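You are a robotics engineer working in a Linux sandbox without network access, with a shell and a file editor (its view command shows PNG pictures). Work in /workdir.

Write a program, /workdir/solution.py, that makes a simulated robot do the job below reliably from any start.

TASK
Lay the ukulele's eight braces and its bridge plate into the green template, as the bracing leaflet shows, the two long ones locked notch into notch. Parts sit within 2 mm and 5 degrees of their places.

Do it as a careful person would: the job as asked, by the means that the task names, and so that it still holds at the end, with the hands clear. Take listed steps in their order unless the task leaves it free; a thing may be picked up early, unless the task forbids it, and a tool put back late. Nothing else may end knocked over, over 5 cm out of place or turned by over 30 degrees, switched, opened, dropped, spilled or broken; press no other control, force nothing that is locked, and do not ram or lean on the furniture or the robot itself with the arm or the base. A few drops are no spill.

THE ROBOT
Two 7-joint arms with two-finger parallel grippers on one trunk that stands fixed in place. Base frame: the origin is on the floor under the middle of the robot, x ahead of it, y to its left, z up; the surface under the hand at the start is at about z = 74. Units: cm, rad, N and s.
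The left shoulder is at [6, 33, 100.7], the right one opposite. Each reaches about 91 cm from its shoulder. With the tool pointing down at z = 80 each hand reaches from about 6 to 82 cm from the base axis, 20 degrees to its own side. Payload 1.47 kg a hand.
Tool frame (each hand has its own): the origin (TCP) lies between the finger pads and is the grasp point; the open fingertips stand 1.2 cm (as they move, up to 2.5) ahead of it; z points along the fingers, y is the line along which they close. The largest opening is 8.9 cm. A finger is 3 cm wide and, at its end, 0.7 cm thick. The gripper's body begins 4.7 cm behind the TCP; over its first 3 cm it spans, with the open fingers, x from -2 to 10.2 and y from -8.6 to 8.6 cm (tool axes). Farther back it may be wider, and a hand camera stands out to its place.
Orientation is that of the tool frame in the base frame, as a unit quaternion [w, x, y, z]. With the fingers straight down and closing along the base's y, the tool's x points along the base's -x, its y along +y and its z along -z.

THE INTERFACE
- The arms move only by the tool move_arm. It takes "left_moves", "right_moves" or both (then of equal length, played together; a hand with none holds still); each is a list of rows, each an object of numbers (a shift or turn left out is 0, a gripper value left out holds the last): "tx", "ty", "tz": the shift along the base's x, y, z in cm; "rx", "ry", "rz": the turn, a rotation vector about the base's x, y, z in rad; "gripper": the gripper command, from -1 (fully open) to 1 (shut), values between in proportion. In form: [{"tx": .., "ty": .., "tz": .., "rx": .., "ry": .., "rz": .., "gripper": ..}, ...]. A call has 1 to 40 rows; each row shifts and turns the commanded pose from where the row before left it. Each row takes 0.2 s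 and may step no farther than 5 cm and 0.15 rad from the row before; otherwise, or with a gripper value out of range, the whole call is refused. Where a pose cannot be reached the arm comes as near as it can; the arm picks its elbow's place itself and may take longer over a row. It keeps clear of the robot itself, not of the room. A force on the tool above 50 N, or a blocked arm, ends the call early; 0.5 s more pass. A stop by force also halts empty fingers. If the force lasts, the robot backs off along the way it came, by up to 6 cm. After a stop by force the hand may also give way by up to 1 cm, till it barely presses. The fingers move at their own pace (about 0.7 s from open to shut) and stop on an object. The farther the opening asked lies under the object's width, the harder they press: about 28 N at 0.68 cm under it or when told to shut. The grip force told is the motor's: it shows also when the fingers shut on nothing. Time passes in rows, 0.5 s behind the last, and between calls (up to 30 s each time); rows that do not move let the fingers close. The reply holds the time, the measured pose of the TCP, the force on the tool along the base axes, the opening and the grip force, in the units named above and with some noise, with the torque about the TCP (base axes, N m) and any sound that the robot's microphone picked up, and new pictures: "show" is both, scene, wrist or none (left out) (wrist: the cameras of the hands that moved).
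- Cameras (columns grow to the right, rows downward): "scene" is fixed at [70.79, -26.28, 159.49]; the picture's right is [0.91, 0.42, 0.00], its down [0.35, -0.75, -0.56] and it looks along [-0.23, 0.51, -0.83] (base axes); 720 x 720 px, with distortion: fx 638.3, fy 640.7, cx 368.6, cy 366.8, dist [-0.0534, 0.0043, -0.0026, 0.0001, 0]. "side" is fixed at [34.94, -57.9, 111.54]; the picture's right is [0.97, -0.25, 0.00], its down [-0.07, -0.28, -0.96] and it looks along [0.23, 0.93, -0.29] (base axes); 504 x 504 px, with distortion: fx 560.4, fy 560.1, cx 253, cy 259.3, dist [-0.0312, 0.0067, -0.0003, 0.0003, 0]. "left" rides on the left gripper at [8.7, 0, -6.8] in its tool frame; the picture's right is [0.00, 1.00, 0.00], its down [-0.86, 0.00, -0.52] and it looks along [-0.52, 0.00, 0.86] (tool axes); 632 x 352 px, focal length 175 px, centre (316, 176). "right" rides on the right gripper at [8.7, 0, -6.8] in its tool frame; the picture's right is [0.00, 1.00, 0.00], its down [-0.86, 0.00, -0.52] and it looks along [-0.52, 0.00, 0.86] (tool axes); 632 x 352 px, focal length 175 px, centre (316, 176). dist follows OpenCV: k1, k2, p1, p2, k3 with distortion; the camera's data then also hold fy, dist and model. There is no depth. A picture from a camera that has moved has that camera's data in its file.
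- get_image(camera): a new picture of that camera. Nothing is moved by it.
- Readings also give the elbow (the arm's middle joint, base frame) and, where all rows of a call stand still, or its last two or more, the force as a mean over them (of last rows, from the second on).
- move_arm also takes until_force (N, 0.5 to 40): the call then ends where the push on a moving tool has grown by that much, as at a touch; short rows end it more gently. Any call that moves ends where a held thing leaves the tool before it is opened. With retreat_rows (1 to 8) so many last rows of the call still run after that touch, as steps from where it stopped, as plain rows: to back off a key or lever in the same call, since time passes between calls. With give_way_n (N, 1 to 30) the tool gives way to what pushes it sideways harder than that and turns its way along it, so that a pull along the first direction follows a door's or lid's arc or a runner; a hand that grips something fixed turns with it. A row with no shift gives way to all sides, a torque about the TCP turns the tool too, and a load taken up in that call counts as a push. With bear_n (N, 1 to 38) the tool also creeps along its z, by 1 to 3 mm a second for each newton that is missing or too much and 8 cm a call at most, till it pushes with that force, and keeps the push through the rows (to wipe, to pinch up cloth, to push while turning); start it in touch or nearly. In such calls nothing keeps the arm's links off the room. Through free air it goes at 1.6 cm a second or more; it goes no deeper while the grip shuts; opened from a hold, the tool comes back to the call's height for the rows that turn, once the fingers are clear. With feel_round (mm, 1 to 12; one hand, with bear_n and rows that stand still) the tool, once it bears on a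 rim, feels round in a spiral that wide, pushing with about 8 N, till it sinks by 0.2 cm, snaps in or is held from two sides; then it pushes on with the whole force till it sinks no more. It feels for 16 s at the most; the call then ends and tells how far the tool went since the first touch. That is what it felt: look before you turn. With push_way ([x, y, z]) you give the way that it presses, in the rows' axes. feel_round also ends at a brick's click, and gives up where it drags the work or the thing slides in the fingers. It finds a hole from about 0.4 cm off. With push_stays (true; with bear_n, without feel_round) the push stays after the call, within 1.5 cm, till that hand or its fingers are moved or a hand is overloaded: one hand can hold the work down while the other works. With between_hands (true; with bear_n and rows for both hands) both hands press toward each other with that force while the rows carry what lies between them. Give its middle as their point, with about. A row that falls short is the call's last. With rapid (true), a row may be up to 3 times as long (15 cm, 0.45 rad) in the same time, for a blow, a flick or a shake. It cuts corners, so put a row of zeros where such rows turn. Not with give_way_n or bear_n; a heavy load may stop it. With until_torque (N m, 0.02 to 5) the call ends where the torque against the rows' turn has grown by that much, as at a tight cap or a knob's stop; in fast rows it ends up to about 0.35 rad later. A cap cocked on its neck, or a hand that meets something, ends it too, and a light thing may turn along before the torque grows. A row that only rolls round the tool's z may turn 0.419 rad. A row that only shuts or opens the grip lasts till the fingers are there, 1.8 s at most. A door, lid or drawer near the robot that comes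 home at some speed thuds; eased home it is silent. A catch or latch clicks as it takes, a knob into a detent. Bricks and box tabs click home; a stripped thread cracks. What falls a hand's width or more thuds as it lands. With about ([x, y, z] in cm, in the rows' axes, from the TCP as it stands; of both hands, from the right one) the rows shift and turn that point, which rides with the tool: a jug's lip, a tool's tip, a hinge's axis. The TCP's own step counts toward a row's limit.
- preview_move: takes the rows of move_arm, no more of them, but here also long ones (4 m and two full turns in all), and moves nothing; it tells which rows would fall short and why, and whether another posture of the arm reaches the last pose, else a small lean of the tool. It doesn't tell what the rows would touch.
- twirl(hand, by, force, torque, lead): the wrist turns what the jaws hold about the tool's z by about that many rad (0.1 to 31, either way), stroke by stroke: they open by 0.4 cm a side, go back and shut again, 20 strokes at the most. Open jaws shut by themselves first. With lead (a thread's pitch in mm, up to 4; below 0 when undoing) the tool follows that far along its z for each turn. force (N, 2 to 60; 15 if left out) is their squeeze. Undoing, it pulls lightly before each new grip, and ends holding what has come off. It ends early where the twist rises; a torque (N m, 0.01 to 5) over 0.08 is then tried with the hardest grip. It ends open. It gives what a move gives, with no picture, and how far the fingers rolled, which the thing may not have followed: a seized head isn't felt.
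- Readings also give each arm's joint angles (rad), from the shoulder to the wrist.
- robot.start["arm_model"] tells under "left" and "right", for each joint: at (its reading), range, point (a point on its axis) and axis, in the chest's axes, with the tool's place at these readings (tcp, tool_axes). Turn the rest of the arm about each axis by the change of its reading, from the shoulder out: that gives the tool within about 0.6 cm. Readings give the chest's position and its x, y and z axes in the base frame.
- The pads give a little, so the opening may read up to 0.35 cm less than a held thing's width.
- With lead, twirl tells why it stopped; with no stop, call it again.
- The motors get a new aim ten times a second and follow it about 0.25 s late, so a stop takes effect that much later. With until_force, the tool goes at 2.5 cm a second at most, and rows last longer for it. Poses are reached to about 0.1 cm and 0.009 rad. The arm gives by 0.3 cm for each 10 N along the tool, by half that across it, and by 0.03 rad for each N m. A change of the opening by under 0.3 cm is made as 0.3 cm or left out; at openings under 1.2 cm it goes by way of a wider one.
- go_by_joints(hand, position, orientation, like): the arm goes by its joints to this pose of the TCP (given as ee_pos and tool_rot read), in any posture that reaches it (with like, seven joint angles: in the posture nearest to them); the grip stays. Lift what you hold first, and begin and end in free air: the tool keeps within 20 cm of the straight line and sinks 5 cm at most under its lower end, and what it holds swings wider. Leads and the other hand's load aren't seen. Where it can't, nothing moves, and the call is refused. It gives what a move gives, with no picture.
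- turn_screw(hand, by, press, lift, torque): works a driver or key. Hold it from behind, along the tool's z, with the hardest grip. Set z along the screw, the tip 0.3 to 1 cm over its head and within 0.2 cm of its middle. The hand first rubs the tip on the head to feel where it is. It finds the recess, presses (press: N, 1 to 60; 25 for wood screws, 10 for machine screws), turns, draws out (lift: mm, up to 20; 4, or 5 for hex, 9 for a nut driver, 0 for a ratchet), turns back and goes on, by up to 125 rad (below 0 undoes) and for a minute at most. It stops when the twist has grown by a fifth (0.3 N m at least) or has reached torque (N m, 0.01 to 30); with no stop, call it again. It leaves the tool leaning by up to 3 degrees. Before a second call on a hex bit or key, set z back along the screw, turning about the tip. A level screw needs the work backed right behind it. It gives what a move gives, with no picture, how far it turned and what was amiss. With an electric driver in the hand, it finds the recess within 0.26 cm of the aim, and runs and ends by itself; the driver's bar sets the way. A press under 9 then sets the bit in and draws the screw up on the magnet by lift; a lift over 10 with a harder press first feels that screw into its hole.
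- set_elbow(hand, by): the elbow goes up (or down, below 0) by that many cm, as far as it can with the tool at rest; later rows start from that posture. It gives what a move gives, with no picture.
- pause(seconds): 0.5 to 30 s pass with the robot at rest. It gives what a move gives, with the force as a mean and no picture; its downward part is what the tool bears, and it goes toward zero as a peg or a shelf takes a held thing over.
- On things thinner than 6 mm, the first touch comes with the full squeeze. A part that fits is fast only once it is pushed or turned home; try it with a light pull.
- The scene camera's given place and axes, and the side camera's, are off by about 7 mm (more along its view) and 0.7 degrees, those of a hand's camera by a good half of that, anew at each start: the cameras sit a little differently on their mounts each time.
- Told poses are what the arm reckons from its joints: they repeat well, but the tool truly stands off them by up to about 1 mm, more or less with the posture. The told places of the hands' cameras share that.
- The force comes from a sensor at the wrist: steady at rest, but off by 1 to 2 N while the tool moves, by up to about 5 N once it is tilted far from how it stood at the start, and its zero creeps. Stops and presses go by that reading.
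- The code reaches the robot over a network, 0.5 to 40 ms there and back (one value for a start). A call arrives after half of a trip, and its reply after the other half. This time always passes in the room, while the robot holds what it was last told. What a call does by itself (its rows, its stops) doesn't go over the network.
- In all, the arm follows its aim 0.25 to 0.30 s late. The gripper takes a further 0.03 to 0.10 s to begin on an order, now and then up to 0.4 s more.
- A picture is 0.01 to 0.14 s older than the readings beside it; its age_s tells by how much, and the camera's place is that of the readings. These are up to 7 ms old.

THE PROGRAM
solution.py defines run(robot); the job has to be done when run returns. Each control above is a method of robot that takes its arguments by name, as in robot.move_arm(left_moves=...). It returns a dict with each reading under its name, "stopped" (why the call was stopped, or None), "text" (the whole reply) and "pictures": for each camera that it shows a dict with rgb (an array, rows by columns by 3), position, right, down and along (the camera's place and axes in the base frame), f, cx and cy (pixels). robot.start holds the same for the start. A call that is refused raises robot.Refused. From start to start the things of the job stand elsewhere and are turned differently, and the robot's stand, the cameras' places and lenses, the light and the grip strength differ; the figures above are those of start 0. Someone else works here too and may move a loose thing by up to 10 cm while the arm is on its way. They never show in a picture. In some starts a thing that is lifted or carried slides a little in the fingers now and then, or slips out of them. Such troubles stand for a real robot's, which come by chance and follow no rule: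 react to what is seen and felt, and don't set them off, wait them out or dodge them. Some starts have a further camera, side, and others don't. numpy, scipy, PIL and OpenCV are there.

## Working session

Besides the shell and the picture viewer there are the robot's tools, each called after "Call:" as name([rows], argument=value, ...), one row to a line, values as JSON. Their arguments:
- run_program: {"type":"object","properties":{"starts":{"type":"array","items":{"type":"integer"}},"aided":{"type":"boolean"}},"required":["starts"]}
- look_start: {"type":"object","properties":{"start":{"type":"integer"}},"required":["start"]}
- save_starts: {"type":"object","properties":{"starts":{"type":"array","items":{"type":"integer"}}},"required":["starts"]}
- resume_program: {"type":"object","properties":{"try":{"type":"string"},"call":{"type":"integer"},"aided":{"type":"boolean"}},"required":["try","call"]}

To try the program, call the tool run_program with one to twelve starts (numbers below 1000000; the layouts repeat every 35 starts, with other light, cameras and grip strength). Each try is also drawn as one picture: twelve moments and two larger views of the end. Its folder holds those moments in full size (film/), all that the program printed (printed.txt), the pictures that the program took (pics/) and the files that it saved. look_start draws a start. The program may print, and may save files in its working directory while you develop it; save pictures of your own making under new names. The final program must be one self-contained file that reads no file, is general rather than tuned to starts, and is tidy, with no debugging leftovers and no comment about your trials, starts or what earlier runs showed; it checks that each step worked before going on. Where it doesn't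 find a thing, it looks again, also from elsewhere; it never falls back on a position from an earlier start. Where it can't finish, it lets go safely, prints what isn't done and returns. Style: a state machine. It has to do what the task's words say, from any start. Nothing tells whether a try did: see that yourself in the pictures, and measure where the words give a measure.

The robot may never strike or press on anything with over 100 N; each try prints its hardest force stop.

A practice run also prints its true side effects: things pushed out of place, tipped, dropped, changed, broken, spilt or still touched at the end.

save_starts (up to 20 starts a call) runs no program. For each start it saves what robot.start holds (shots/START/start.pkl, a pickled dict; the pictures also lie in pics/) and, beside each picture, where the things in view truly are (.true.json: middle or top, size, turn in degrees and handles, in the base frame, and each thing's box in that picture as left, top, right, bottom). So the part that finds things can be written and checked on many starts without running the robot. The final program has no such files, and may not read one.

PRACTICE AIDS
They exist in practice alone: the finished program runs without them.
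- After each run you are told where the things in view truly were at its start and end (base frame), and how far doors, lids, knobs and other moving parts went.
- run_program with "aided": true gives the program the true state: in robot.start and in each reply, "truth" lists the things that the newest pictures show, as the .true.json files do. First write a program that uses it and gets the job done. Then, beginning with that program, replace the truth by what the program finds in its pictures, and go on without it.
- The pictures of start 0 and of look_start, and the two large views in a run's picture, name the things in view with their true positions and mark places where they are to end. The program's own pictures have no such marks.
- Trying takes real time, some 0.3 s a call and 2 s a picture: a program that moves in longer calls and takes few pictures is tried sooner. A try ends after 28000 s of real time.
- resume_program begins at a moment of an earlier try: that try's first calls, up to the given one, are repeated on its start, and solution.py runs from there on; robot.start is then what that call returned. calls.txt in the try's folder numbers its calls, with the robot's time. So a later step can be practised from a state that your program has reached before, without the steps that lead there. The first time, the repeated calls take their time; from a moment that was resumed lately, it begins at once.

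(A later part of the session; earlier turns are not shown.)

```bash
cd /workdir; sed -n 295,412p src/h_job.py
```

```text
        for hand, places in (("left", OVER_TEMPLATE[1::3] + LEFT_SURVEY), ("right", RIGHT_SURVEY)):
            self.use(hand).set_opening(0.0)
            seen = self.survey(places, again)
            yield from self.newcomers(seen, kind)
            views += seen
        for view in views:
            rest = unexplained(view, self.room, kind, self.others())
            hints += likely_places([rest], kind, view.camera.origin, 20.0, [self.room.table + 2.0])
        for _, frame in sorted(hints, key=lambda hint: -hint[0]):
            yield Part(kind, frame)

    def search(self):
        """Follows up the best lead to the part that has not been tried yet."""
        kind = by_outline(self.slot.kind)
        again = self.count("find the " + self.slot.kind.name, 8) % 3
        if not self.missing(kind):               # one cross brace was taken for the other
            for part in self.loose:
                part.notch_known = False
            return self.find_part
        for part in self.leads(kind, again):
            if all(np.linalg.norm((part.middle - place)[:2]) > 3.0 for place in self.searched):
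                self.part = part
                self.loose.append(part)
                self.searched.append(part.middle)
                return self.examine
        self.searched = []
        return self.search

    def examine(self):
        """The part may not be as it was believed to lie: looks at that place from above and from both sides."""
        self.count("keep track of the " + self.slot.kind.name, 20)
        believed, kind, self.part = self.part, by_outline(self.part.kind), None
        self.loose.remove(believed)
        views, found = [], []
        for height, aside in ((21.0, 0.0), (15.0, 9.0), (15.0, -9.0)):
            view = self.look_at(found[0] if found else believed, height, aside)
            if view:
                views.append(view)
                found += [part for part in self.newcomers([view], kind)
                          if np.linalg.norm(part.middle - believed.middle) < 14.0]
        part = next(filter(None, (true_posture(views, self.room, part) for part in found)), None)
        if part:
            part = level_or_propped(views, self.room, part, self.others())
        elif views:
            part = find_stray(views, self.room, kind, believed.middle, self.others())
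        if part and part.stray:
            self.loose.append(part)
            self.doubt_near(part)
        elif part:
            self.note([part])
            return self.next_slot if self.doubtful else self.find_part
        elif self.over_slot(believed.frame) and not believed.stray:      # it may have fallen in
            return partial(self.press, suspect=True)
        return self.find_part

    def find_notch(self):
        """Tells the two cross braces apart, and which way round they lie."""
        again = self.count("make out the notch", 12) % 3
        side = np.sign(self.part.frame.into(self.template.origin)[1])
        for aside in (11.0, -11.0, 7.0, -7.0):
            view = self.look_at(self.part, 14.0 + again, side * aside)
            if view is None:
                continue
            part = fit_part([view], self.part, ON_A_LEVEL, (5, 3, 2), [self.room.table_mask(view)])
            top, under = notch_side(view, part, "top"), notch_side(view, part, "under")
            print("notch", round(top, 2), round(under, 2), round(part.certainty(1), 2))  # dev
            if part.score > 0.6 and max(abs(top), abs(under)) > 0.25:
                self.part.kind = LOWER if abs(top) > abs(under) else UPPER
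                self.part.frame = part.frame if max(top, under, key=abs) > 0 else part.frame.half_turned()
                self.part.notch_known = True
                return self.find_part
        return self.examine

    # ---- states: getting hold of it

    def choose_grasp(self):
        self.count("get a hold on the " + self.slot.kind.name, 20)
        room, part, things = self.room, self.part, self.others()
        if self.rest and not part.stray and self.rest.distance(part.frame.out(np.array([2.0, 0.0, -0.1]))) < 0:
            things.remove(self.rest)             # the plate lies on it
        if part.stray:
            best = stray_grasp(room, part, things)
        else:
            best = direct_grasp(room, part, self.slot, things, self.laid.values())
        self.grasp = (best or end_grasp(room, part, things) or any_grasp(room, part, things)
                      or any_drag(room, part, things) or any_grasp(room, part, things, tight=True))
        if self.grasp is None:
            room.shunned = ()
            return self.examine
        return self.approach

    def approach(self):
        """Brings the hand short of the grasp, and measures the part again from there."""
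        grasp, part = self.grasp, self.part
        self.use(grasp.hand)
        short = replace(grasp, p=grasp.backed_off(LOOK_FROM)) if part.stray else grasp.lookout(self.room, part)
        if not self.reach(short.pose, opening=grasp.opening, rest=1, show="wrist"):
            self.shun(grasp)
            return self.choose_grasp
        if not part.stray:
            view = self.view()
            masks = [self.room.table_mask(view)]
            fit = fit_part([view], part, ON_A_LEVEL, (8, 5, 3, 2), masks)
            print("off", part.frame.into(fit.frame.origin)[:2].round(1), round(fit.certainty(1), 2), end=" ")  # dev
            if fit.certainty(1) < 0.5:           # it has been moved, or this is a poor view of it
                self.shun(grasp)
                return self.examine
            self.grasp, part.frame = grasp.carried(part.frame, fit.frame), fit.frame
        return self.take if grasp.drag is None else self.drag

    def descend(self, above, below):
        """Comes down to the grasp and feels on; how high over it the fingers have ended."""
        arm, grasp = self.arm, self.grasp
        arm.move((grasp.backed_off(LOOK_FROM), grasp.yaw, grasp.tilt), (grasp.backed_off(2.4),))
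        if arm.move((grasp.backed_off(above),), step=0.5, until_force=6) and above:
            arm.feel(grasp.p - below * UP - arm.aim)
        off = arm.p - grasp.p
        print("down", off.round(2), end=" ")  # dev
```

```bash
cd /workdir; cat src/f_room.py; cat src/dev_log.py; cat build.sh; cat w/sum.py
```

```text
# ---------------------------------------------------------------- the room

LEAFLET = (12.4, 21.0, 26.5)   # how far its top leans back, half its width, its height


def find_leaflet(views, template, z):
    """The middle of the leaflet's foot, by the contrast along its white border; None if unseen."""
    back, half, height = LEAFLET
    rise = np.array([back, 0.0, height]) / np.hypot(back, height)
    border = [(np.array([0.0, y, 0.0]), rise, np.array([-1.0, 0, 0])) for y in np.linspace(1 - half, half - 1, 8)]
    for side, s in product((np.array([0.0, -1, 0]), np.array([0.0, 1, 0])), np.linspace(0.7, 12.0, 8)):
        border.append((s * rise + half * side, -side, side))
    whites = [np.log(view.rgb.min(-1) + 6) for view in views]
    colourful = [np.log(view.rgb.max(-1) + 6) - white for view, white in zip(views, whites)]

    def search(feet, yaws, gap):
        marks = np.vstack([[p + gap * inward, p + gap * outward, p + 1.2 * outward] for p, inward, outward in border])
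        places, best = feet.points.reshape(-1, 1, 3), (0.05, None)
        for yaw in yaws:
            total = weight = 0.0
            for view, white, colour in zip(views, whites, colourful):
                pixels = view.project(places + marks @ about_z(yaw).T)
                shape = (len(places), len(border), 3)
                seen = view.sees(pixels).reshape(shape).all(-1)
                grey = sample(colour, pixels).reshape(shape).max(-1) < 0.2
                values = sample(white, pixels).reshape(shape)
                total = total + np.clip(values[..., 0] - values[..., 1:].max(-1), -0.3, 0.3) * seen * grey
                weight = weight + seen
            foot, right, left = (total / np.maximum(weight, 1)).reshape(-1, 3, 8).mean(2).T
            score = (foot + right + left + np.minimum(right, left)) / 4
            if score.max() > best[0]:
                best = (score.max(), Frame(places[score.argmax(), 0], about_z(yaw)))
        return best[1]

    x, y, _ = template.origin
    rough = search(Plan(x + 12, x + 22, y - 20, y + 15, z, 0.4), rad(np.arange(-4, 4.1, 2)), 0.5)
    if rough is None:
        return None
    x, y, _ = rough.origin
    return search(Plan(x - 1, x + 1, y - 1, y + 1, z, 0.1), rough.yaw + rad(np.arange(-2, 2.1, 0.5)), 0.2) or rough


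def find_wall(view, template, z):
    """The y at which the grey table ends at the wall; None if the view does not show it."""
    x, y, _ = template.origin
    plan = Plan(x - 25, x + 25, y + 20, y + 50, z, 0.25)
    colours, seen = plan.paint([view])
    rows = np.flatnonzero(seen.mean(1) > 0.7)
    warm = np.array([np.percentile(sum(hues(colours[row][seen[row]])), 20) for row in rows])
    steps = [np.median(warm[i:i + 12]) + warm[i] - np.median(warm[i - 12:i]) - warm[i - 1]
             for i in range(12, len(warm) - 5)]
    if not steps or max(steps) < 0.1:
        return None
    return float(plan.place([0, rows[12 + int(np.argmax(steps))]])[1])


@dataclass
class Room:
    """The fixed things round the job."""
    template: Frame
    wall: float                # y of the table's edge at the wall on the left
    leaflet: Frame
    shunned: tuple = ()        # grasps that did not work
    sunk: float = 0.0          # how far fingertips that feel their way may be planned below the board's top

    @property
    def table(self):
        return self.template.origin[2] - TEMPLATE_OVER_TABLE

    def table_mask(self, view, and_board=False):
        """1 where a view shows the table, and not the hand, the leaflet, the walls or the board."""
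        u0, u1, v0, v1, radius = BOARD
        ring = np.array([unit(a) for a in rad(np.arange(0, 360, 15) + 0.01)])
        ring = ring * (radius + 0.1) + np.where(ring > 0, [u1 - radius, v1 - radius], [u0 + radius, v0 + radius])
        board = np.vstack([flat(ring, z - TEMPLATE_OVER_TABLE) for z in (0.0, BOARD_OVER_TABLE)])
        back, half, height = LEAFLET
        leaflet = np.array([(x, y, z) for x, z in ((-0.3, 0), (back, height + 0.5), (back + 8, 0))
                            for y in (-half - 0.4, half + 0.4)])
        table = np.array([(x, y, self.table) for x in (22.0, 96.0) for y in (self.wall - 90, self.wall - 0.2)])
        hidden = view.covered(self.leaflet.out(leaflet))
        if not and_board:
            hidden |= view.covered(self.template.out(board))
        return view.clear * view.covered(table) * (1 - hidden)

    def floor_under(self, points):
        """The least height at which anything can lie at these places."""
        u, v, _ = self.template.into(points).T
        edge = np.interp(np.abs(np.arctan2(u, v)), rad(np.arange(0, 181, 10)), TEMPLATE_EDGE)
        on_board = outside_board(self.template, points) < -0.3
        on_soundboard = np.hypot(u, v) < edge + BAND
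        return self.table + np.where(on_soundboard, TEMPLATE_OVER_TABLE - SLOT_DEPTH, BOARD_OVER_TABLE * on_board)

    def clearance(self, points, things):
        """The least distance of the points from the board, the wall, the leaflet and the things."""
        beside, over = outside_board(self.template, points), points[..., 2] - self.table + self.sunk
        x, y, z = np.moveaxis(self.leaflet.into(points), -1, 0)
        back, half, height = LEAFLET
        face = (z * back - x * height) / np.hypot(back, height)
        gaps = [np.maximum(beside, over - BOARD_OVER_TABLE),
                np.maximum(beside + 0.6, over - TEMPLATE_OVER_TABLE),
                self.wall + 0.35 - points[..., 1],
                np.maximum(np.maximum(face, np.abs(y) - half), z - height) - 0.4]
        return float(min(gap.min() for gap in gaps + [thing.distance(points) for thing in things]))




# ---- development only
import pickle as _pk, time as _time, io as _io, builtins as _bi
_out = _io.StringIO()
def print(*a, **k):
    _bi.print(*a, **k, file=_out)
    if a and str(a[0]).startswith('Not done'): _bi.print(*a)
_FIX = [LOWER, UPPER, NECK, TRANSVERSE, PLATE, LONG_TONE, SHORT_TONE, FINGER, REST] + list(SLOTS)
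_FIX += [postures(k)[min(1, len(postures(k)) - 1)] for k in _FIX[:8]] + [postures(k)[-1] for k in _FIX[:8]]
def _dump(job):
    class P(_pk.Pickler):
        def persistent_id(s, o):
            if o is job.robot: return 'robot'
            if isinstance(o, dict) and 'pictures' in o: return 'reply'
            if isinstance(o, (Kind, Slot)): return next(i for i, f in enumerate(_FIX) if f is o)
            if isinstance(o, type) and o.__name__ in globals() and o.__module__ == __name__: return 'c' + o.__name__
    b = _io.BytesIO(); P(b).dump(job.__dict__); return b.getvalue()
def _undump(data, robot):
    class U(_pk.Unpickler):
        def persistent_load(s, i):
            return robot if i == 'robot' else robot.start if i == 'reply' else _FIX[i] if isinstance(i, int) else globals()[i[1:]]
    return U(_io.BytesIO(data)).load()
class _Proxy:
    def __init__(s, r):
        s.r = r; s.start = r.start; s.Refused = r.Refused; s.log = [('start', {}, dict(r.start), '')]; s.tag = ''; s.job = None; s.snap = {}; s.states = []
    def __getattr__(s, n):
        f = getattr(s.r, n)
        def g(**k):
            t0 = _time.time()
            try:
                o = f(**k); o['real'] = _time.time() - t0
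            except s.Refused as e:
                print('REFUSED', s.tag, n, str(e)[:150]); raise
            s.log.append((n, k, dict(o), s.tag)); s.snap[len(s.log) - 1] = _snap(s.job)
            if o.get('stopped') and (('until_force' not in k and 'bear_n' not in k) or 'left the tool' in o['stopped']): print('STOP', len(s.log) - 1, s.tag, o['stopped'][:110])
            return o
        return g
def _fr(f): return None if f is None else (f.origin.copy(), f.axes.copy())
def _pt(p): return None if p is None else (p.kind.name + (' inverted' if p.kind.inverted else ' lying' * bool(p.kind.toppled)), _fr(p.frame))
def _snap(j):
    return dict(cam={a.hand: (a.camera_error, a.white_balance) for a in (j.left, j.right)}, template=_fr(j.template),
                room=j.room and (j.room.wall, _fr(j.room.leaflet)), part=_pt(j.part), held=_pt(j.arm.held),
                seat=_fr(j.seat if j.slot else None), rest=_pt(j.rest), slot=SLOTS.index(j.slot) if j.slot else None,
                loose=[_pt(p) for p in j.loose], laid={SLOTS.index(k): _pt(p) for k, p in j.laid.items()})
_RESUME = None
_init = Job.__init__
def _init2(self, robot):
    robot.job = self; _init(self, robot)
    if _RESUME:
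        import base64
        name, data = _RESUME; d = _undump(base64.b64decode(data), robot); self.__dict__.update(d)
        self.left.read(robot.start); self.right.read(robot.start); self.get_ready = getattr(self, name)
Job.__init__ = _init2
def _cmp(what, job, frame):
    k = job.part.kind; c = frame.out(UP * k.height / 2); T = [t for t in job.arm.reply.get('truth', []) if t['name'] == k.name]
    if T:
        t = min(T, key=lambda t: np.linalg.norm(c - t['centre']))
        print(what, k.name[:8], *['%.1f' % v for v in (t['centre'] - c) @ frame.axes], 'yaw%.0f' % np.degrees(wrap(rad(t['yaw']) - frame.yaw, np.pi / 2)), 'tilt', t['tilt'], end='; ' if what == 'SEEN' else '\n')
_QUIET = 'get_ready locate_template take_stock measure_room measure_template measure_right_camera next_slot find_part find_notch choose_grasp approach take align insert lock lay_plate release press inspect finish'.split()
def _tagged(name, f):
    def g(self, *a, **kw):
        self.robot.tag = name
        self.robot.states.append((len(self.robot.log) - 1, name, _dump(self)))
        if name not in _QUIET: print('\n>', len(self.robot.log) - 1, name, self.part and self.part.kind.name[:10], end=' ')
        r = f(self, *a, **kw)
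        if name == 'align' and r != self.set_aside and 0: _cmp('HELD', self, self.arm.frame.then(self.arm.held.frame))
        if name == 'approach' and r in (self.take, self.drag): _cmp('SEEN', self, self.part.frame)
        if name == 'examine':
            for t in self.arm.reply.get('truth', []):
                if t['name'] == self.slot.kind.name: print('TRUE', t['centre'], t['yaw'], t['tilt'], end=' ')
            for q in self.loose:
                if by_outline(q.kind) is by_outline(self.slot.kind): print('FOUND', 'stray' * q.stray, 'inverted' if q.kind.inverted else 'lying' * bool(q.kind.toppled), q.middle.round(1), round(np.degrees(q.frame.yaw)), round(np.degrees(np.arccos(min(1, q.frame.axes[2, 2])))), round(q.certainty(1), 2), end=' ')
            print()
        return r
    return g
for _n in _QUIET + 'search examine missed drag dropped set_aside hand_over withdraw'.split():
    setattr(Job, _n, _tagged(_n, getattr(Job, _n)))
_run = run
def run(robot):
    p = _Proxy(robot)
    try:
        _run(p)
    finally:
        open('dev.txt', 'w').write(_out.getvalue())
        _pk.dump(p.log, open('log.pkl', 'wb')); _pk.dump(p.snap, open('snap.pkl', 'wb')); _pk.dump(p.states, open('states.pkl', 'wb'))
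#!/bin/sh
cd /workdir; cat src/[a-c]_*.py src/d_view.py src/[e-k]_*.py src/dev_log.py $1 > solution.py; python3 -c "import solution"
# short account of runs: only what is unusual
import sys,glob,re,pickle,numpy as np
SEAT={'lower cross brace':[(63.41,24.29,76.6,-45,360)],'upper cross brace':[(60.59,24.29,76.6,-135,360)],'transverse bar':[(62,36.66,76.65,0,180)],'neck brace':[(62,39.36,76.25,0,180)],'bridge plate':[(62,19.91,76.08,-90,360)],'long tone bar':[(61.6,14.73,76.5,-14,180)],'short tone bar':[(61.4,11.33,76.45,-14,180)],'finger brace':[(69.43,21.91,76.38,45,180),(54.57,21.91,76.38,135,180)]}
def verdict(d):
    log=pickle.load(open(d+'/log.pkl','rb')); S=pickle.load(open(d+'/snap.pkl','rb')); dy=5*((S[max(S)]['template'] or [[0,0]])[0][1]>28); bad=[]
    if not any('truth' in l[2] for l in log): return ''
    for n,seats in SEAT.items():
        T=next((T for l in log[::-1] for T in [[t for t in l[2].get('truth',[]) if t['name']==n]] if len(T)==len(seats)),[])
        for x,y,z,a,per in seats:
            t=min(T,key=lambda t:np.hypot(t['centre'][0]-x,t['centre'][1]-y-dy),default=None)
            if not t or np.linalg.norm(np.subtract(t['centre'],(x,y+dy,z)))>0.2 or t['tilt']>1 or abs((t['yaw']-a+per/2)%per-per/2)>3: bad.append((n,t and (t['centre'],t['yaw'],t['tilt'])))
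    return 'BAD '+str(bad) if bad else 'ALL SEATED'
for d in sorted(glob.glob(f'/workdir/runs/{sys.argv[1]}_*'),key=lambda d:int(d.split('start')[1])):
    t=open(d+'/dev.txt').read(); print('==',d.split('/')[-1],verdict(d))
    t=re.sub(r'notch [-\d. ]+\n','',t)
    t=re.sub(r'SEEN [a-z ]{8} (-?0\.[012] ){3}yaw-?[012] tilt 0; ','',t)
    t=re.sub(r'HELD [a-z ]{8} (-?0\.[012] ){3}yaw-?[012] tilt [0-3]\n','',t)
    t=re.sub(r'off \[ ?-?0\.[0-4]? +-?0\.[0-4]? ?\] (0\.[7-9]\d?|1\.0) ','',t)
    t=re.sub(r'down \[( *-?0\.([01]\d?)? *){3}\] ','',t)
    t=re.sub(r'aside \[( *-?0\.([01]\d?)? *){3}\] ','',t)
    t=re.sub(r'([ABRD] [-\d. ]+F[-\d,]+ \| )+PRESS -?0\.0\d\n','ok ',t)
    t=re.sub(r'INSPECT [a-z ]{5} (0\.[7-9]\d?|1\.0) \[( *-?0\.([012]\d?)? *){3}\] -?0\.\d [01]\.\d+\n','i',t)
    t=re.sub(r'time: [\d.]+\n(?:(?:left|right|lef|rig)[^\n]*\n?|l\n|r\n)*','',t)
    t=re.sub(r'A [-0-9. ]*F[-0-9,]* \| B[^\n]*\| R','A..R',t)
    t=t.replace('; the commanded pose is now the measured one','').replace('stopped in ','')
    t=re.sub(r'FOUND +\[[^\]]*\] -?\d+ 0 (1\.0|0\.[89]\d?) ?','F ',t)
    t=re.sub(r'\n> \d+ (set_aside|dropped|missed) [a-z ]{10}',lambda m:' <'+m[1][:4]+'>',t)
    L=re.sub(r'\n+','\n',t).strip().split('\n'); n=int(sys.argv[2]) if len(sys.argv)>2 else 16
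    print('\n'.join(l[:330] for l in L[:n])+('\n...%d more'%(len(L)-n))*(len(L)>n))
```

```bash
cd /workdir; for i in $(seq 100 111); do echo "== $i $(wc -l < runs/034_start$i/calls.txt) $(tail -1 runs/034_start$i/calls.txt)"; grep -v -E "^[0-9]+ [0-9.]+ s (move_arm|go_by_joints)$" runs/034_start$i/calls.txt | cut -c1-160 | sort -k5 | awk '{$1="";$2="";$3="";print}' | sort | uniq -c | head; done
```

```text
== 100 386 386 932.6 s move_arm
== 101 291 291 548.1 s move_arm
== 102 336 336 661.2 s move_arm
== 103 249 249 448.6 s move_arm
== 104 257 257 480.9 s move_arm
== 105 263 263 506.0 s move_arm
== 106 270 270 529.9 s move_arm
== 107 336 336 641.6 s move_arm
== 108 269 269 532.9 s move_arm
== 109 278 278 531.9 s move_arm
== 110 283 283 546.8 s move_arm
== 111 305 305 612.3 s move_arm
```

```bash
cd /workdir; ./build.sh; wc -l solution.py
```

```text
2254 solution.py
```

Call:
run_program(starts=[100,135,170,205], aided=true)

```text
start 100: the program ran to its end; ended at 726 s after 349 calls; force stops 0; side effects: none; picture: runs/035_start100/film.png
truly, at the start (base frame, cm): lower cross brace middle [60.8, 64.7, 74.7], turned -10.0 degrees; upper cross brace middle [73.1, 60.4, 74.7], turned 0.0 degrees; transverse bar middle [55.8, 57.5, 74.8], turned -2.0 degrees; neck brace middle [67.6, 50.5, 74.4], turned -14.0 degrees; long tone bar middle [76.9, 18.3, 74.6], turned -90.0 degrees; short tone bar middle [58.4, 4.6, 74.6], turned -61.0 degrees; finger brace middle [51.2, 2.9, 74.5], turned 18.0 degrees; finger brace middle [62.8, -8.2, 74.5], turned 16.0 degrees; bridge plate middle [73.5, 1.5, 75.0], turned -29.0 degrees; white plug middle [52.0, -13.4, 74.5], turned 90.0 degrees; white plug middle [52.0, -17.6, 74.5], turned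 90.0 degrees; white lead middle [62.0, -15.4, 74.2]; yellow plug middle [48.9, -26.9, 74.5], turned 0.0 degrees; plate rest middle [73.5, 1.5, 74.4], turned -119.0 degrees; yellow plug middle [53.1, -26.9, 74.5], turned 0.0 degrees
truly, at the end (base frame, cm): lower cross brace middle [63.4, 29.2, 76.6], turned -45.0 degrees; upper cross brace middle [60.5, 29.2, 76.6], turned -135.0 degrees; transverse bar middle [62.0, 41.7, 76.6], turned 0.0 degrees; neck brace middle [62.0, 44.4, 76.2], turned 0.0 degrees; long tone bar middle [61.7, 19.7, 76.5], turned -14.0 degrees; short tone bar middle [61.5, 16.3, 76.4], turned -14.0 degrees; finger brace middle [69.4, 26.8, 76.4], turned -135.0 degrees; finger brace middle [54.6, 26.9, 76.4], turned 135.0 degrees; bridge plate middle [61.9, 24.9, 76.1], turned -90.0 degrees; yellow lead middle [51.1, -36.0, 74.2]; yellow plug middle [48.9, -26.9, 74.5], turned 0.0 degrees; yellow plug middle [53.1, -26.9, 74.5], turned 0.0 degrees; white plug middle [52.0, -17.6, 74.5], turned 90.0 degrees; bracing leaflet middle [88.5, 29.5, 87.3], turned -90.0 degrees; white plug middle [52.0, -13.4, 74.5], turned 90.0 degrees; white lead middle [62.0, -15.4, 74.2]

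start 135: the program ran to its end; ended at 525 s after 265 calls; force stops 0; side effects: none; picture: runs/035_start135/film.png
truly, at the start (base frame, cm): lower cross brace middle [60.8, 64.7, 74.7], turned -10.0 degrees; upper cross brace middle [73.1, 60.3, 74.7], turned 0.0 degrees; transverse bar middle [55.8, 57.5, 74.8], turned -3.0 degrees; neck brace middle [67.6, 50.4, 74.4], turned -14.0 degrees; long tone bar middle [76.9, 18.3, 74.6], turned -90.0 degrees; short tone bar middle [58.4, 4.6, 74.6], turned -61.0 degrees; finger brace middle [51.2, 2.9, 74.5], turned 18.0 degrees; finger brace middle [62.7, -8.3, 74.5], turned 16.0 degrees; bridge plate middle [73.5, 1.4, 75.0], turned -29.0 degrees; white plug middle [52.0, -13.4, 74.5], turned 90.0 degrees; white plug middle [52.0, -17.6, 74.5], turned 90.0 degrees; white lead middle [62.0, -15.5, 74.2]; plate rest middle [73.5, 1.4, 74.4], turned -119.0 degrees; yellow plug middle [48.9, -27.0, 74.5], turned 0.0 degrees; yellow plug middle [53.1, -27.0, 74.5], turned 0.0 degrees
truly, at the end (base frame, cm): lower cross brace middle [63.4, 29.2, 76.6], turned -45.0 degrees; upper cross brace middle [60.6, 29.2, 76.6], turned -135.0 degrees; transverse bar middle [62.1, 41.7, 76.6], turned 0.0 degrees; neck brace middle [62.1, 44.4, 76.2], turned 0.0 degrees; long tone bar middle [61.7, 19.7, 76.5], turned -14.0 degrees; short tone bar middle [61.5, 16.3, 76.4], turned -14.0 degrees; finger brace middle [69.4, 26.8, 76.4], turned -134.0 degrees; finger brace middle [54.6, 26.9, 76.4], turned 135.0 degrees; bridge plate middle [62.0, 24.9, 76.1], turned -90.0 degrees; yellow lead middle [51.0, -36.0, 74.2]; yellow plug middle [48.9, -27.0, 74.5], turned 0.0 degrees; yellow plug middle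 [53.1, -27.0, 74.5], turned 0.0 degrees; white plug middle [52.0, -17.6, 74.5], turned 90.0 degrees; bracing leaflet middle [88.4, 29.5, 87.3], turned -90.0 degrees; white plug middle [52.0, -13.4, 74.5], turned 90.0 degrees; white lead middle [62.0, -15.5, 74.2]

start 170: the program ran to its end; ended at 623 s after 316 calls; force stops 0; side effects: none; picture: runs/035_start170/film.png
truly, at the start (base frame, cm): lower cross brace middle [60.8, 64.7, 74.7], turned -10.0 degrees; upper cross brace middle [73.1, 60.3, 74.7], turned 0.0 degrees; transverse bar middle [55.8, 57.5, 74.8], turned -3.0 degrees; neck brace middle [67.6, 50.4, 74.4], turned -14.0 degrees; long tone bar middle [76.9, 18.3, 74.6], turned -90.0 degrees; short tone bar middle [58.4, 4.6, 74.6], turned -61.0 degrees; finger brace middle [51.2, 2.9, 74.5], turned 18.0 degrees; finger brace middle [62.7, -8.3, 74.5], turned 16.0 degrees; bridge plate middle [73.5, 1.4, 75.0], turned -29.0 degrees; white plug middle [52.0, -13.4, 74.5], turned 90.0 degrees; white plug middle [52.0, -17.6, 74.5], turned 90.0 degrees; white lead middle [62.0, -15.5, 74.2]; plate rest middle [73.5, 1.4, 74.4], turned -119.0 degrees; yellow plug middle [48.9, -27.0, 74.5], turned 0.0 degrees; yellow plug middle [53.1, -27.0, 74.5], turned 0.0 degrees
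truly, at the end (base frame, cm): lower cross brace middle [63.4, 29.2, 76.6], turned -45.0 degrees; upper cross brace middle [60.6, 29.2, 76.6], turned -135.0 degrees; transverse bar middle [62.1, 41.7, 76.6], turned 0.0 degrees; neck brace middle [62.1, 44.4, 76.2], turned 0.0 degrees; long tone bar middle [61.7, 19.7, 76.5], turned -14.0 degrees; short tone bar middle [61.5, 16.3, 76.4], turned -14.0 degrees; finger brace middle [69.4, 26.8, 76.4], turned -135.0 degrees; finger brace middle [54.6, 26.9, 76.4], turned 135.0 degrees; bridge plate middle [62.0, 24.9, 76.1], turned -90.0 degrees; yellow lead middle [51.0, -36.0, 74.2]; yellow plug middle [48.9, -27.0, 74.5], turned 0.0 degrees; yellow plug middle [53.1, -27.0, 74.5], turned 0.0 degrees; white plug middle [52.0, -17.6, 74.5], turned 90.0 degrees; bracing leaflet middle [88.4, 29.5, 87.3], turned -90.0 degrees; white plug middle [52.0, -13.4, 74.5], turned 90.0 degrees; white lead middle [62.0, -15.5, 74.2]

start 205: the program ran to its end; ended at 732 s after 366 calls; force stops 0; side effects: none; picture: runs/035_start205/film.png
truly, at the start (base frame, cm): lower cross brace middle [60.8, 64.7, 74.7], turned -10.0 degrees; upper cross brace middle [73.1, 60.4, 74.7], turned 0.0 degrees; transverse bar middle [55.8, 57.5, 74.8], turned -2.0 degrees; neck brace middle [67.6, 50.5, 74.4], turned -14.0 degrees; long tone bar middle [76.9, 18.3, 74.6], turned -90.0 degrees; short tone bar middle [58.4, 4.6, 74.6], turned -61.0 degrees; finger brace middle [51.2, 2.9, 74.5], turned 18.0 degrees; finger brace middle [62.8, -8.2, 74.5], turned 16.0 degrees; bridge plate middle [73.5, 1.5, 75.0], turned -29.0 degrees; white plug middle [52.0, -13.4, 74.5], turned 90.0 degrees; white plug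 middle [52.0, -17.6, 74.5], turned 90.0 degrees; white lead middle [62.0, -15.4, 74.2]; yellow plug middle [48.9, -26.9, 74.5], turned 0.0 degrees
truly, at the end (base frame, cm): lower cross brace middle [63.4, 29.3, 76.6], turned -45.0 degrees; upper cross brace middle [60.5, 29.3, 76.6], turned -135.0 degrees; transverse bar middle [62.1, 41.8, 76.6], turned 0.0 degrees; neck brace middle [62.0, 44.4, 76.2], turned 0.0 degrees; long tone bar middle [61.6, 19.7, 76.5], turned -14.0 degrees; short tone bar middle [61.5, 16.3, 76.4], turned -14.0 degrees; finger brace middle [69.4, 26.9, 76.4], turned -134.0 degrees; finger brace middle [54.5, 27.0, 76.4], turned 135.0 degrees; bridge plate middle [62.0, 24.9, 76.1], turned -90.0 degrees; yellow lead middle [51.1, -36.0, 74.2]; yellow plug middle [48.9, -26.9, 74.5], turned 0.0 degrees; yellow plug middle [53.1, -26.9, 74.5], turned 0.0 degrees; white plug middle [52.0, -17.6, 74.5], turned 90.0 degrees; bracing leaflet middle [88.4, 29.5, 87.3], turned -90.0 degrees; white plug middle [52.0, -13.4, 74.5], turned 90.0 degrees; white lead middle [62.0, -15.4, 74.2]
```

```bash
cd /workdir; python3 w/sum.py 035 30; ls runs/034_start100/pics | wc -l; ls runs/034_start100/pics | tr '\n' ' '
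```

```text
== 035_start100 ALL SEATED
ok ok ok ok SEEN bridge p 0.5 -0.0 -0.0 yaw0 tilt 0; down [-0.05  0.03 -0.21]  <set_> ok 
> 158 drag long tone  N8.8 n8.0 n8.1 n8.2 DRAG [-0. -6.  0.] [ 0.4 -5.6 -0.1] [-0.17  2.91  8.24]
off [-0.6 -0. ] 0.22 
> 170 examine long tone  POSTURES 0.99 0.56 0.87 0.38 PROP 0.04 0.99 TRUE [77.6, 16.9, 74.6] -91.0 0 F 
> 178 drag long tone  N8.5 n7.9 n8.2 DRAG [-0.1 -3.   0. ] [ 0.3 -2.7 -0. ] [-0.72  3.23  8.17]
off [ 0.6 -0.1] 0.47 
> 188 examine long tone  POSTURES 0.98 0.34 0.96 0.36 PROP 0.03 0.98 TRUE [78.1, 16.2, 74.6] -91.0 0 F 
SEEN long ton 0.3 -0.1 -0.1 yaw0 tilt 0; 
> 197 drag long tone  down [-0.03 -0.03 -0.57]  <miss> 
> 201 examine long tone  POSTURES 0.97 0.33 0.95 0.40 PROP 0.07 1.00 TRUE [78.1, 16.2, 74.6] -91.0 0 F 
SEEN long ton 0.3 -0.0 -0.1 yaw0 tilt 0; 
> 210 drag long tone  down [-0.08  0.   -0.55]  <miss> 
> 214 examine long tone  POSTURES 0.99 0.39 0.92 0.37 PROP 0.04 0.99 TRUE [78.1, 16.2, 74.6] -91.0 0 F 
> 223 drag long tone  N8.9 n0.3 DRAG [-0.2 -6.   0. ] [ 0.2 -0.9  0. ] [-0.2 -0.5  0.3]
NOT ARRIVED [76.91 17.35 82.87] (array([76.66550506, 17.39818375, 82.14473806]), np.float64(1.544874474954172), (np.float64(0.17453292519943295), np.float64(0.0))) 
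> 236 drag long tone  N8.4 n7.5 n7.5 n7.4 n7.3 DRAG [-0.2 -6.   0. ] [-0.  -5.7 -0. ] [-0.25  2.83  7.27]
 <set_> ok ok ok off [0.5 0.1] 1.0 ok iiiiiiiii
== 035_start135 ALL SEATED
ok ok ok ok SEEN bridge p -0.3 -0.1 -0.1 yaw0 tilt 0; down [-0.09  0.1  -0.32]  <set_> ok 
> 150 drag long tone  N8.7 n7.2 n7.1 n7.3 DRAG [ 0.1 -6.   0. ] [ 0.3 -5.8 -0. ] [-0.02  3.45  7.27]
 <set_> ok ok ok ok iiiiiiiii
== 035_start170 ALL SEATED
ok ok STOP 91 align row 1 (left hand): the held thing left the tool
 <drop> 
> 93 examine neck brace POSTURES 1.00 0.49 0.38 0.90 PROP 0.03 0.98 TRUE [67.7, 50.6, 74.4] -14.0 0 F 
ok off [-0.   0.1] 0.01 
> 117 examine transverse POSTURES 0.99 0.28 0.72 0.31 PROP 0.11 1.00 TRUE [49.1, 61.4, 74.8] -2.0 0 F 
ok  <set_> ok 
> 181 drag long tone  N8.8 n8.5 n7.6 n8.2 DRAG [ 0. -6.  0.] [ 0.2 -5.8 -0. ] [-0.28  3.03  8.22]
off [0.5 0. ] 1.0 
> 193 drag long tone  N7.8 n7.7 DRAG [-0.3 -0.9  0. ] [ 0.  -0.6 -0.1] [1.38 3.85 7.69]
> 202 drag long tone  N7.4 n7.9 DRAG [-0.3 -0.9  0. ] [-0.1 -0.6 -0. ] [0.56 4.17 7.93]
 <set_> aside [-0.07 -0.2  -0.03] ok ok ok ok iiiiiiiii
== 035_start205 ALL SEATED
ok A..R -0.16 0.20 0.49 F-1,-4,3 | W-0.18 ok ok ok down [-0.1  -0.05 -0.22]  <set_> ok 
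> 156 drag long tone  N9.3 n8.1 n8.3 n8.7 DRAG [ 0. -6.  0.] [ 0.3 -5.6 -0. ] [-0.15  3.46  8.69]
> 168 drag long tone  N7.4 n0.6 DRAG [-0.7 -1.9  0. ] [-0.2 -1.3 -0. ] [ 0.  -0.6  0.6]
NOT ARRIVED [74.87  7.34 82.12] (array([74.7487242 ,  7.49693483, 81.30057221]), np.float64(4.719973346588078), (np.float64(-0.3490658503988659), np.float64(0.0)))  <set_> ok ok STOP 244 insert row 2 (left hand): the held thing left the tool
 <drop> 
> 246 examine finger bra TRUE [69.8, 27.1, 76.6] -136.0 73 TRUE [62.8, -8.2, 74.5] 16.0 0 F FOUND stray lying [69.8 27.  76.5] -136 15 1.0 
SEEN finger b -0.1 -0.0 0.1 yaw0 tilt 73;  <set_> 
> 263 examine finger bra POSTURES 0.75 1.00 0.41 0.82 PROP -0.02 1.00 TRUE [57.0, 4.9, 74.3] -136.0 90 TRUE [62.8, -8.2, 74.5] 16.0 0 F FOUND  lying [57.   4.9 74.3] -137 0 1.0 
PRESS -0.02
SEEN finger b -0.0 -0.0 0.0 yaw1 tilt 90; 
> 278 hand_over finger bra MET True 0.61 [-0.59  0.19  0.62]  <set_> 
> 295 examine finger bra POSTURES 1.00 0.70 0.73 0.81 PROP -0.05 1.00 TRUE [41.9, -1.2, 74.5] 180.0 0 TRUE [62.8, -8.2, 74.5] 16.0 0 F F 
WRONG WIDTH 0.0
 <miss> 
> 308 examine finger bra POSTURES 1.00 0.86 0.66 0.75 PROP 0.14 1.00 TRUE [46.6, -6.3, 74.5] 180.0 0 TRUE [62.8, -8.2, 74.5] 16.0 0 F F 
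ok ok iiiiiiiii
160
000_left.json 000_left.png 000_right.json 000_right.png 000_scene.json 000_scene.png 000_side.json 000_side.png 006_left.json 006_left.png 007_left.json 007_left.png 009_left.json 009_left.png 010_left.json 010_left.png 012_left.json 012_left.png 015_left.json 015_left.png 021_left.json 021_left.png 022_left.json 022_left.png 024_left.json 024_left.png 025_left.json 025_left.png 028_right.json 028_right.png 029_right.json 029_right.png 031_right.json 031_right.png 034_right.json 034_right.png 040_left.json 040_left.png 044_left.json 044_left.png 072_left.json 072_left.png 074_left.json 074_left.png 109_left.json 109_left.png 131_left.json 131_left.png 153_right.json 153_right.png 167_left.json 167_left.png 186_left.json 186_left.png 200_left.json 200_left.png 202_left.json 202_left.png 205_left.json 205_left.png 209_left.json 209_left.png 216_left.json 216_left.png 219_left.json 219_left.png 223_left.json 223_left.png 230_left.json 230_left.png 232_left.json 232_left.png 233_left.json 233_left.png 245_left.json 245_left.png 258_left.json 258_left.png 262_left.json 262_left.png 265_left.json 265_left.png 268_left.json 268_left.png 276_left.json 276_left.png 277_left.json 277_left.png 279_left.json 279_left.png 285_left.json 285_left.png 286_left.json 286_left.png 289_left.json 289_left.png 295_left.json 295_left.png 298_left.json 298_left.png 302_left.json 302_left.png 310_left.json 310_left.png 313_left.json 313_left.png 316_left.json 316_left.png 322_left.json 322_left.png 325_left.json 325_left.png 331_right.json 331_right.png 340_left.json 340_left.png 343_left.json 343_left.png 346_left.json 346_left.png 354_left.json 354_left.png 355_left.json 355_left.png 359_right.json 359_right.png 370_left.json 370_left.png 373_left.json 373_left.png 376_left.json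 376_left.png 383_left.json 383_left.png 384_left.json 384_left.png 389_right.json 389_right.png 395_left.json 395_left.png 398_left.json 398_left.png 402_left.json 402_left.png 409_left.json 409_left.png 410_left.json 410_left.png 413_left.json 413_left.png 416_left.json 416_left.png 420_left.json 420_left.png 426_right.json 426_right.png 434_left.json 434_left.png 437_left.json 437_left.png 
```

```bash
cd /workdir; cat w/calls.py; cat w/lib.py; cat w/q3.py; python3 w/calls.py 035_start100 152 192
```

```text
import pickle,sys,numpy as np
log=pickle.load(open(f'/workdir/runs/{sys.argv[1]}/log.pkl','rb'))
for i in range(int(sys.argv[2]),min(len(log),int(sys.argv[3])+1)):
    n,k,o,t=log[i]; h='right' if ('right_moves' in k or k.get('hand')=='right') else 'left'
    rows=k.get(h+'_moves',[]); d=[round(sum(r.get(a,0) for r in rows),2) for a in('tx','ty','tz')]
    print(i,t,n[:2],h[0],o['time'],d,o[h+'_ee_pos'],'o',o[h+'_opening'],'f',o[h+'_ft_force'],*( [np.round(o[h+'_joint angles'],2).tolist()] if len(sys.argv)>4 else []),(o.get('stopped') or '')[24:70])
import sys,time,pickle,glob,os
sys.path.insert(0,'/workdir/w')
exec(''.join(open(f).read() for f in sorted(glob.glob('/workdir/src/[a-k]_*.py')) if not f.endswith('dev_log.py')))
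np.set_printoptions(linewidth=200,precision=3,suppress=True)
class Rb: pass
def load(run):
    log=pickle.load(open(f'/workdir/runs/{run}/log.pkl','rb'))
    r=Rb(); r.start=log[0][2]; return log,{'left':Arm(r,'left'),'right':Arm(r,'right')}
def views(log,arms,tags=None):
    out=[]
    for i,(n,k,o,tag) in enumerate(log):
        for h in o.get('pictures',{}):
            if h in arms and (tags is None or tag in tags):
                arms[h].read(o); v=View(arms[h]); v.tag=tag; v.index=i; v.truth=o.get('truth'); out.append(v)
    return out
def montage(ims,cols,path='/workdir/w/a.png'):
    H=max(i.shape[0] for i in ims);W=max(i.shape[1] for i in ims)
    ims=[np.pad(np.clip(i,0,255).astype(np.uint8),((0,H-i.shape[0]),(0,W-i.shape[1]),(0,0))) for i in ims]
    while len(ims)%cols: ims.append(ims[0]*0)
    cv2.imwrite(path,np.vstack([np.hstack(ims[i:i+cols]) for i in range(0,len(ims),cols)])[:,:,::-1])
KN={k.name:k for k in (LOWER,UPPER,NECK,TRANSVERSE,PLATE,LONG_TONE,SHORT_TONE,FINGER,REST)}
KN.update({k+n:postures(v)[i] for k,v in list(KN.items()) if v is not PLATE for i,n in((1,' lying'),(2,' inverted'))})
def moment(run,i,_c={}):
    """view, room, and beliefs at call i"""
    if run not in _c: _c.clear(); _c[run]=(load(run),pickle.load(open(f'/workdir/runs/{run}/snap.pkl','rb')))
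    (log,A),S=_c[run]; s=S[i]; m=Rb(); pt=lambda p: p and Part(KN[p[0]],Frame(*p[1]))
    for h,a in A.items(): a.camera_error,a.white_balance=S[max(S)]['cam'][h]; a.read(log[i][2])
    hs=[h for h in log[i][2].get('pictures',{}) if h in A]; m.view=View(A[hs[0]]) if hs else None
    e=S[max(S)]; m.room=Room(Frame(*e['template']),e['room'][0],Frame(*e['room'][1])); m.part,m.held=pt(s['part']),pt(s['held'])
    m.seat=s['seat'] and Frame(*s['seat']); m.slot=None if s['slot'] is None else SLOTS[s['slot']]; m.loose=[pt(p) for p in s['loose']]; m.laid={SLOTS[k]:pt(p) for k,p in s['laid'].items()}; m.rest=pt(s.get('rest')); m.reply=log[i][2]; m.log=log
    return m
def shots(run,tag):
    log=pickle.load(open(f'/workdir/runs/{run}/log.pkl','rb')); return [i for i,l in enumerate(log) if l[3]==tag and any(h in l[2].get('pictures',{}) for h in('left','right'))]
def draw(v,parts,k=3,pad=25,gain=1.2):
    im=cv2.resize(np.clip(v.rgb*gain*(.6+.4*v.clear[...,None]),0,255).astype(np.uint8),None,fx=k,fy=k,interpolation=cv2.INTER_CUBIC); Q=[]
    for p,c in zip(parts,[(255,0,0),(0,80,255),(255,0,255)]*9):
        q=outline(v,p,p.kind is not PLATE)[1]; Q.append(q)
        for a in q: cv2.circle(im,tuple(((a+.5)*k).astype(int)),0,c,-1)
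    Q=np.vstack(Q); lo=np.clip(Q.min(0)-pad,0,None); hi=Q.max(0)+pad
    return im[int(lo[1]*k):int(hi[1]*k),int(lo[0]*k):int(hi[0]*k)]
exec(open('/workdir/w/lib.py').read())
run=sys.argv[1]; ims=[]
for i in map(int,sys.argv[2:]):
    m=moment(run,i); v=m.view; print(i,m.log[i][3],m.part and (m.part.kind.name,m.part.middle,np.degrees(m.part.frame.yaw)),[(p.kind.name[:6],p.middle.round(1).tolist()) for p in m.loose])
    if v is None: continue
    im=cv2.resize(np.clip(v.rgb*1.2*(.6+.4*m.room.table_mask(v)[...,None]),0,255).astype(np.uint8),None,fx=1.5,fy=1.5)
    for p in m.loose:
        for a in outline(v,p,False)[1]: cv2.circle(im,tuple(((a+.5)*1.5).astype(int)),0,(255,0,0),-1)
    ims.append(im)
montage(ims,1 if len(ims)<3 else 2)
152 lay_plate mo l 296.8 [0.01, 1.2, -0.0] [61.82, 25.56, 78.88] o 3.09 f [-0.1, -0.1, -0.2] 
153 release mo l 298.0 [0.0, 0.0, 4.5] [61.85, 25.53, 83.38] o 3.09 f [-0.3, -0.1, -0.3] 
154 press mo l 299.9 [-0.03, -0.92, -2.47] [61.79, 24.66, 80.93] o 0.0 f [0.0, 0.1, 0.0] 
155 press mo l 301.0 [0.0, 0.0, -1.5] [61.83, 24.62, 79.4] o 0.0 f [0.0, 0.4, 0.0] 
156 press mo l 303.3 [0.0, 0.0, -1.3] [61.88, 24.62, 78.73] o 0.0 f [-0.1, 0.2, 0.4] and): the force on the tool changed by as much
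157 press mo l 304.3 [0.0, 0.0, 4.5] [61.71, 24.6, 83.26] o 0.0 f [-0.3, 0.1, -0.6] 
158 approach mo l 313.2 [14.08, -8.64, -0.98] [75.97, 15.94, 82.2] o 0.0 f [-0.5, 0.3, -0.3] 
159 drag mo l 315.0 [0.28, 2.31, -2.07] [76.27, 18.23, 80.13] o 0.0 f [-0.3, -0.1, -0.1] 
160 drag mo l 316.3 [0.28, -0.0, -1.58] [76.59, 18.15, 78.6] o 0.0 f [0.0, 0.0, -0.2] 
161 drag mo l 318.6 [0.14, -0.0, -1.39] [76.58, 18.15, 77.73] o 0.0 f [0.0, 0.1, 0.0] and): the force on the tool changed by as much
162 drag mo l 320.6 [0.0, 0.0, -0.45] [76.74, 18.16, 77.72] o 0.0 f [-1.7, 0.5, 4.7] 
163 drag mo l 322.1 [0.0, 0.0, -0.24] [76.74, 18.14, 77.68] o 0.0 f [-2.6, 1.0, 6.7] 
164 drag mo l 323.4 [0.0, 0.0, -0.14] [76.78, 18.13, 77.67] o 0.0 f [-2.5, 0.8, 8.5] 
165 drag mo l 326.0 [-0.01, -2.0, 0.0] [76.94, 16.38, 77.68] o 0.0 f [-0.2, 2.7, 7.5] 
166 drag mo l 328.5 [-0.01, -2.0, 0.0] [76.96, 14.45, 77.7] o 0.0 f [0.1, 3.2, 8.2] 
167 drag mo l 331.1 [-0.01, -2.0, 0.0] [76.96, 12.54, 77.66] o 0.0 f [-0.2, 2.9, 8.9] 
168 drag mo l 332.8 [-0.29, 0.31, 5.19] [76.35, 12.48, 82.01] o 0.0 f [-0.3, 0.0, -0.3] 
169 approach mo l 347.3 [-24.35, 18.2, 0.5] [51.99, 30.85, 82.54] o 0.0 f [-0.2, 0.1, -0.1] 
170 approach mo l 350.6 [24.31, -20.08, -0.34] [76.34, 10.7, 82.21] o 0.0 f [-0.3, -0.2, -0.5] 
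171 examine mo l 356.2 [-7.78, 1.95, 6.61] [68.65, 12.66, 89.0] o 0.0 f [-0.5, 0.0, 0.0] 
172 examine mo l 357.2 [0.0, 0.0, 0.0] [68.64, 12.66, 88.98] o 0.0 f [-0.4, 0.1, 0.2] 
173 examine go l 358.3 [0, 0, 0] [68.65, 12.63, 89.01] o 0.0 f [-1.0, 0.1, -0.1] 
174 examine mo l 363.3 [6.02, 10.35, -6.13] [74.61, 23.09, 82.81] o 0.0 f [-0.4, -0.1, 0.0] 
175 approach mo l 369.3 [0.0, 0.0, 0.0] [74.61, 23.08, 82.81] o 0.0 f [-0.1, -0.1, -0.1] 
176 approach go l 370.4 [0, 0, 0] [74.62, 23.0, 82.83] o 0.0 f [-0.4, 0.0, -0.1] 
177 approach mo l 379.9 [-19.68, 5.69, -0.28] [54.92, 28.81, 82.59] o 0.0 f [-0.1, 0.2, 0.0] 
178 approach mo l 382.2 [21.28, -14.2, -0.4] [76.18, 14.59, 82.17] o 0.0 f [-0.1, -0.2, -0.1] 
179 drag mo l 383.3 [0.39, 2.25, -2.07] [76.62, 16.87, 80.1] o 0.0 f [-0.1, -0.2, -0.1] 
180 drag mo l 385.4 [0.28, -0.01, -1.58] [76.87, 16.81, 78.53] o 0.0 f [-0.3, 0.1, 0.1] 
181 drag mo l 387.9 [0.14, -0.0, -1.39] [76.96, 16.77, 77.67] o 0.0 f [-0.5, -0.3, 0.3] hand): the force on the tool changed by as muc
182 drag mo l 389.9 [0.0, 0.0, -0.44] [77.08, 16.74, 77.65] o 0.0 f [-2.3, 0.5, 5.4] 
183 drag mo l 391.4 [0.0, 0.0, -0.22] [77.08, 16.73, 77.62] o 0.0 f [-2.5, 0.2, 7.1] 
184 drag mo l 392.7 [0.0, 0.0, -0.12] [77.1, 16.73, 77.61] o 0.0 f [-3.6, 0.5, 8.7] 
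185 drag mo l 395.1 [-0.03, -1.5, 0.0] [77.22, 15.51, 77.63] o 0.0 f [-0.2, 2.9, 7.7] 
186 drag mo l 397.4 [-0.03, -1.5, 0.0] [77.27, 14.1, 77.63] o 0.0 f [-0.4, 3.1, 8.1] 
187 drag mo l 399.1 [-0.35, 0.37, 5.17] [76.59, 14.15, 82.06] o 0.0 f [-0.4, -0.1, -0.3] 
188 approach mo l 404.9 [-1.23, -2.19, -0.13] [75.36, 11.95, 81.95] o 0.0 f [-0.4, -0.2, -0.2] 
189 examine mo l 406.1 [0.0, 0.0, 6.93] [75.33, 11.92, 88.81] o 0.0 f [-0.2, -0.1, -0.1] 
190 examine go l 407.3 [0, 0, 0] [75.4, 11.95, 88.81] o 0.0 f [-0.6, 0.0, -0.7] 
191 examine mo l 411.0 [-6.28, 2.15, 0.0] [69.06, 14.02, 88.84] o 0.0 f [-0.7, 0.0, 0.0] 
192 examine mo l 411.9 [0.0, 0.0, 0.0] [69.07, 14.02, 88.85] o 0.0 f [-0.6, -0.3, -0.2] 
```

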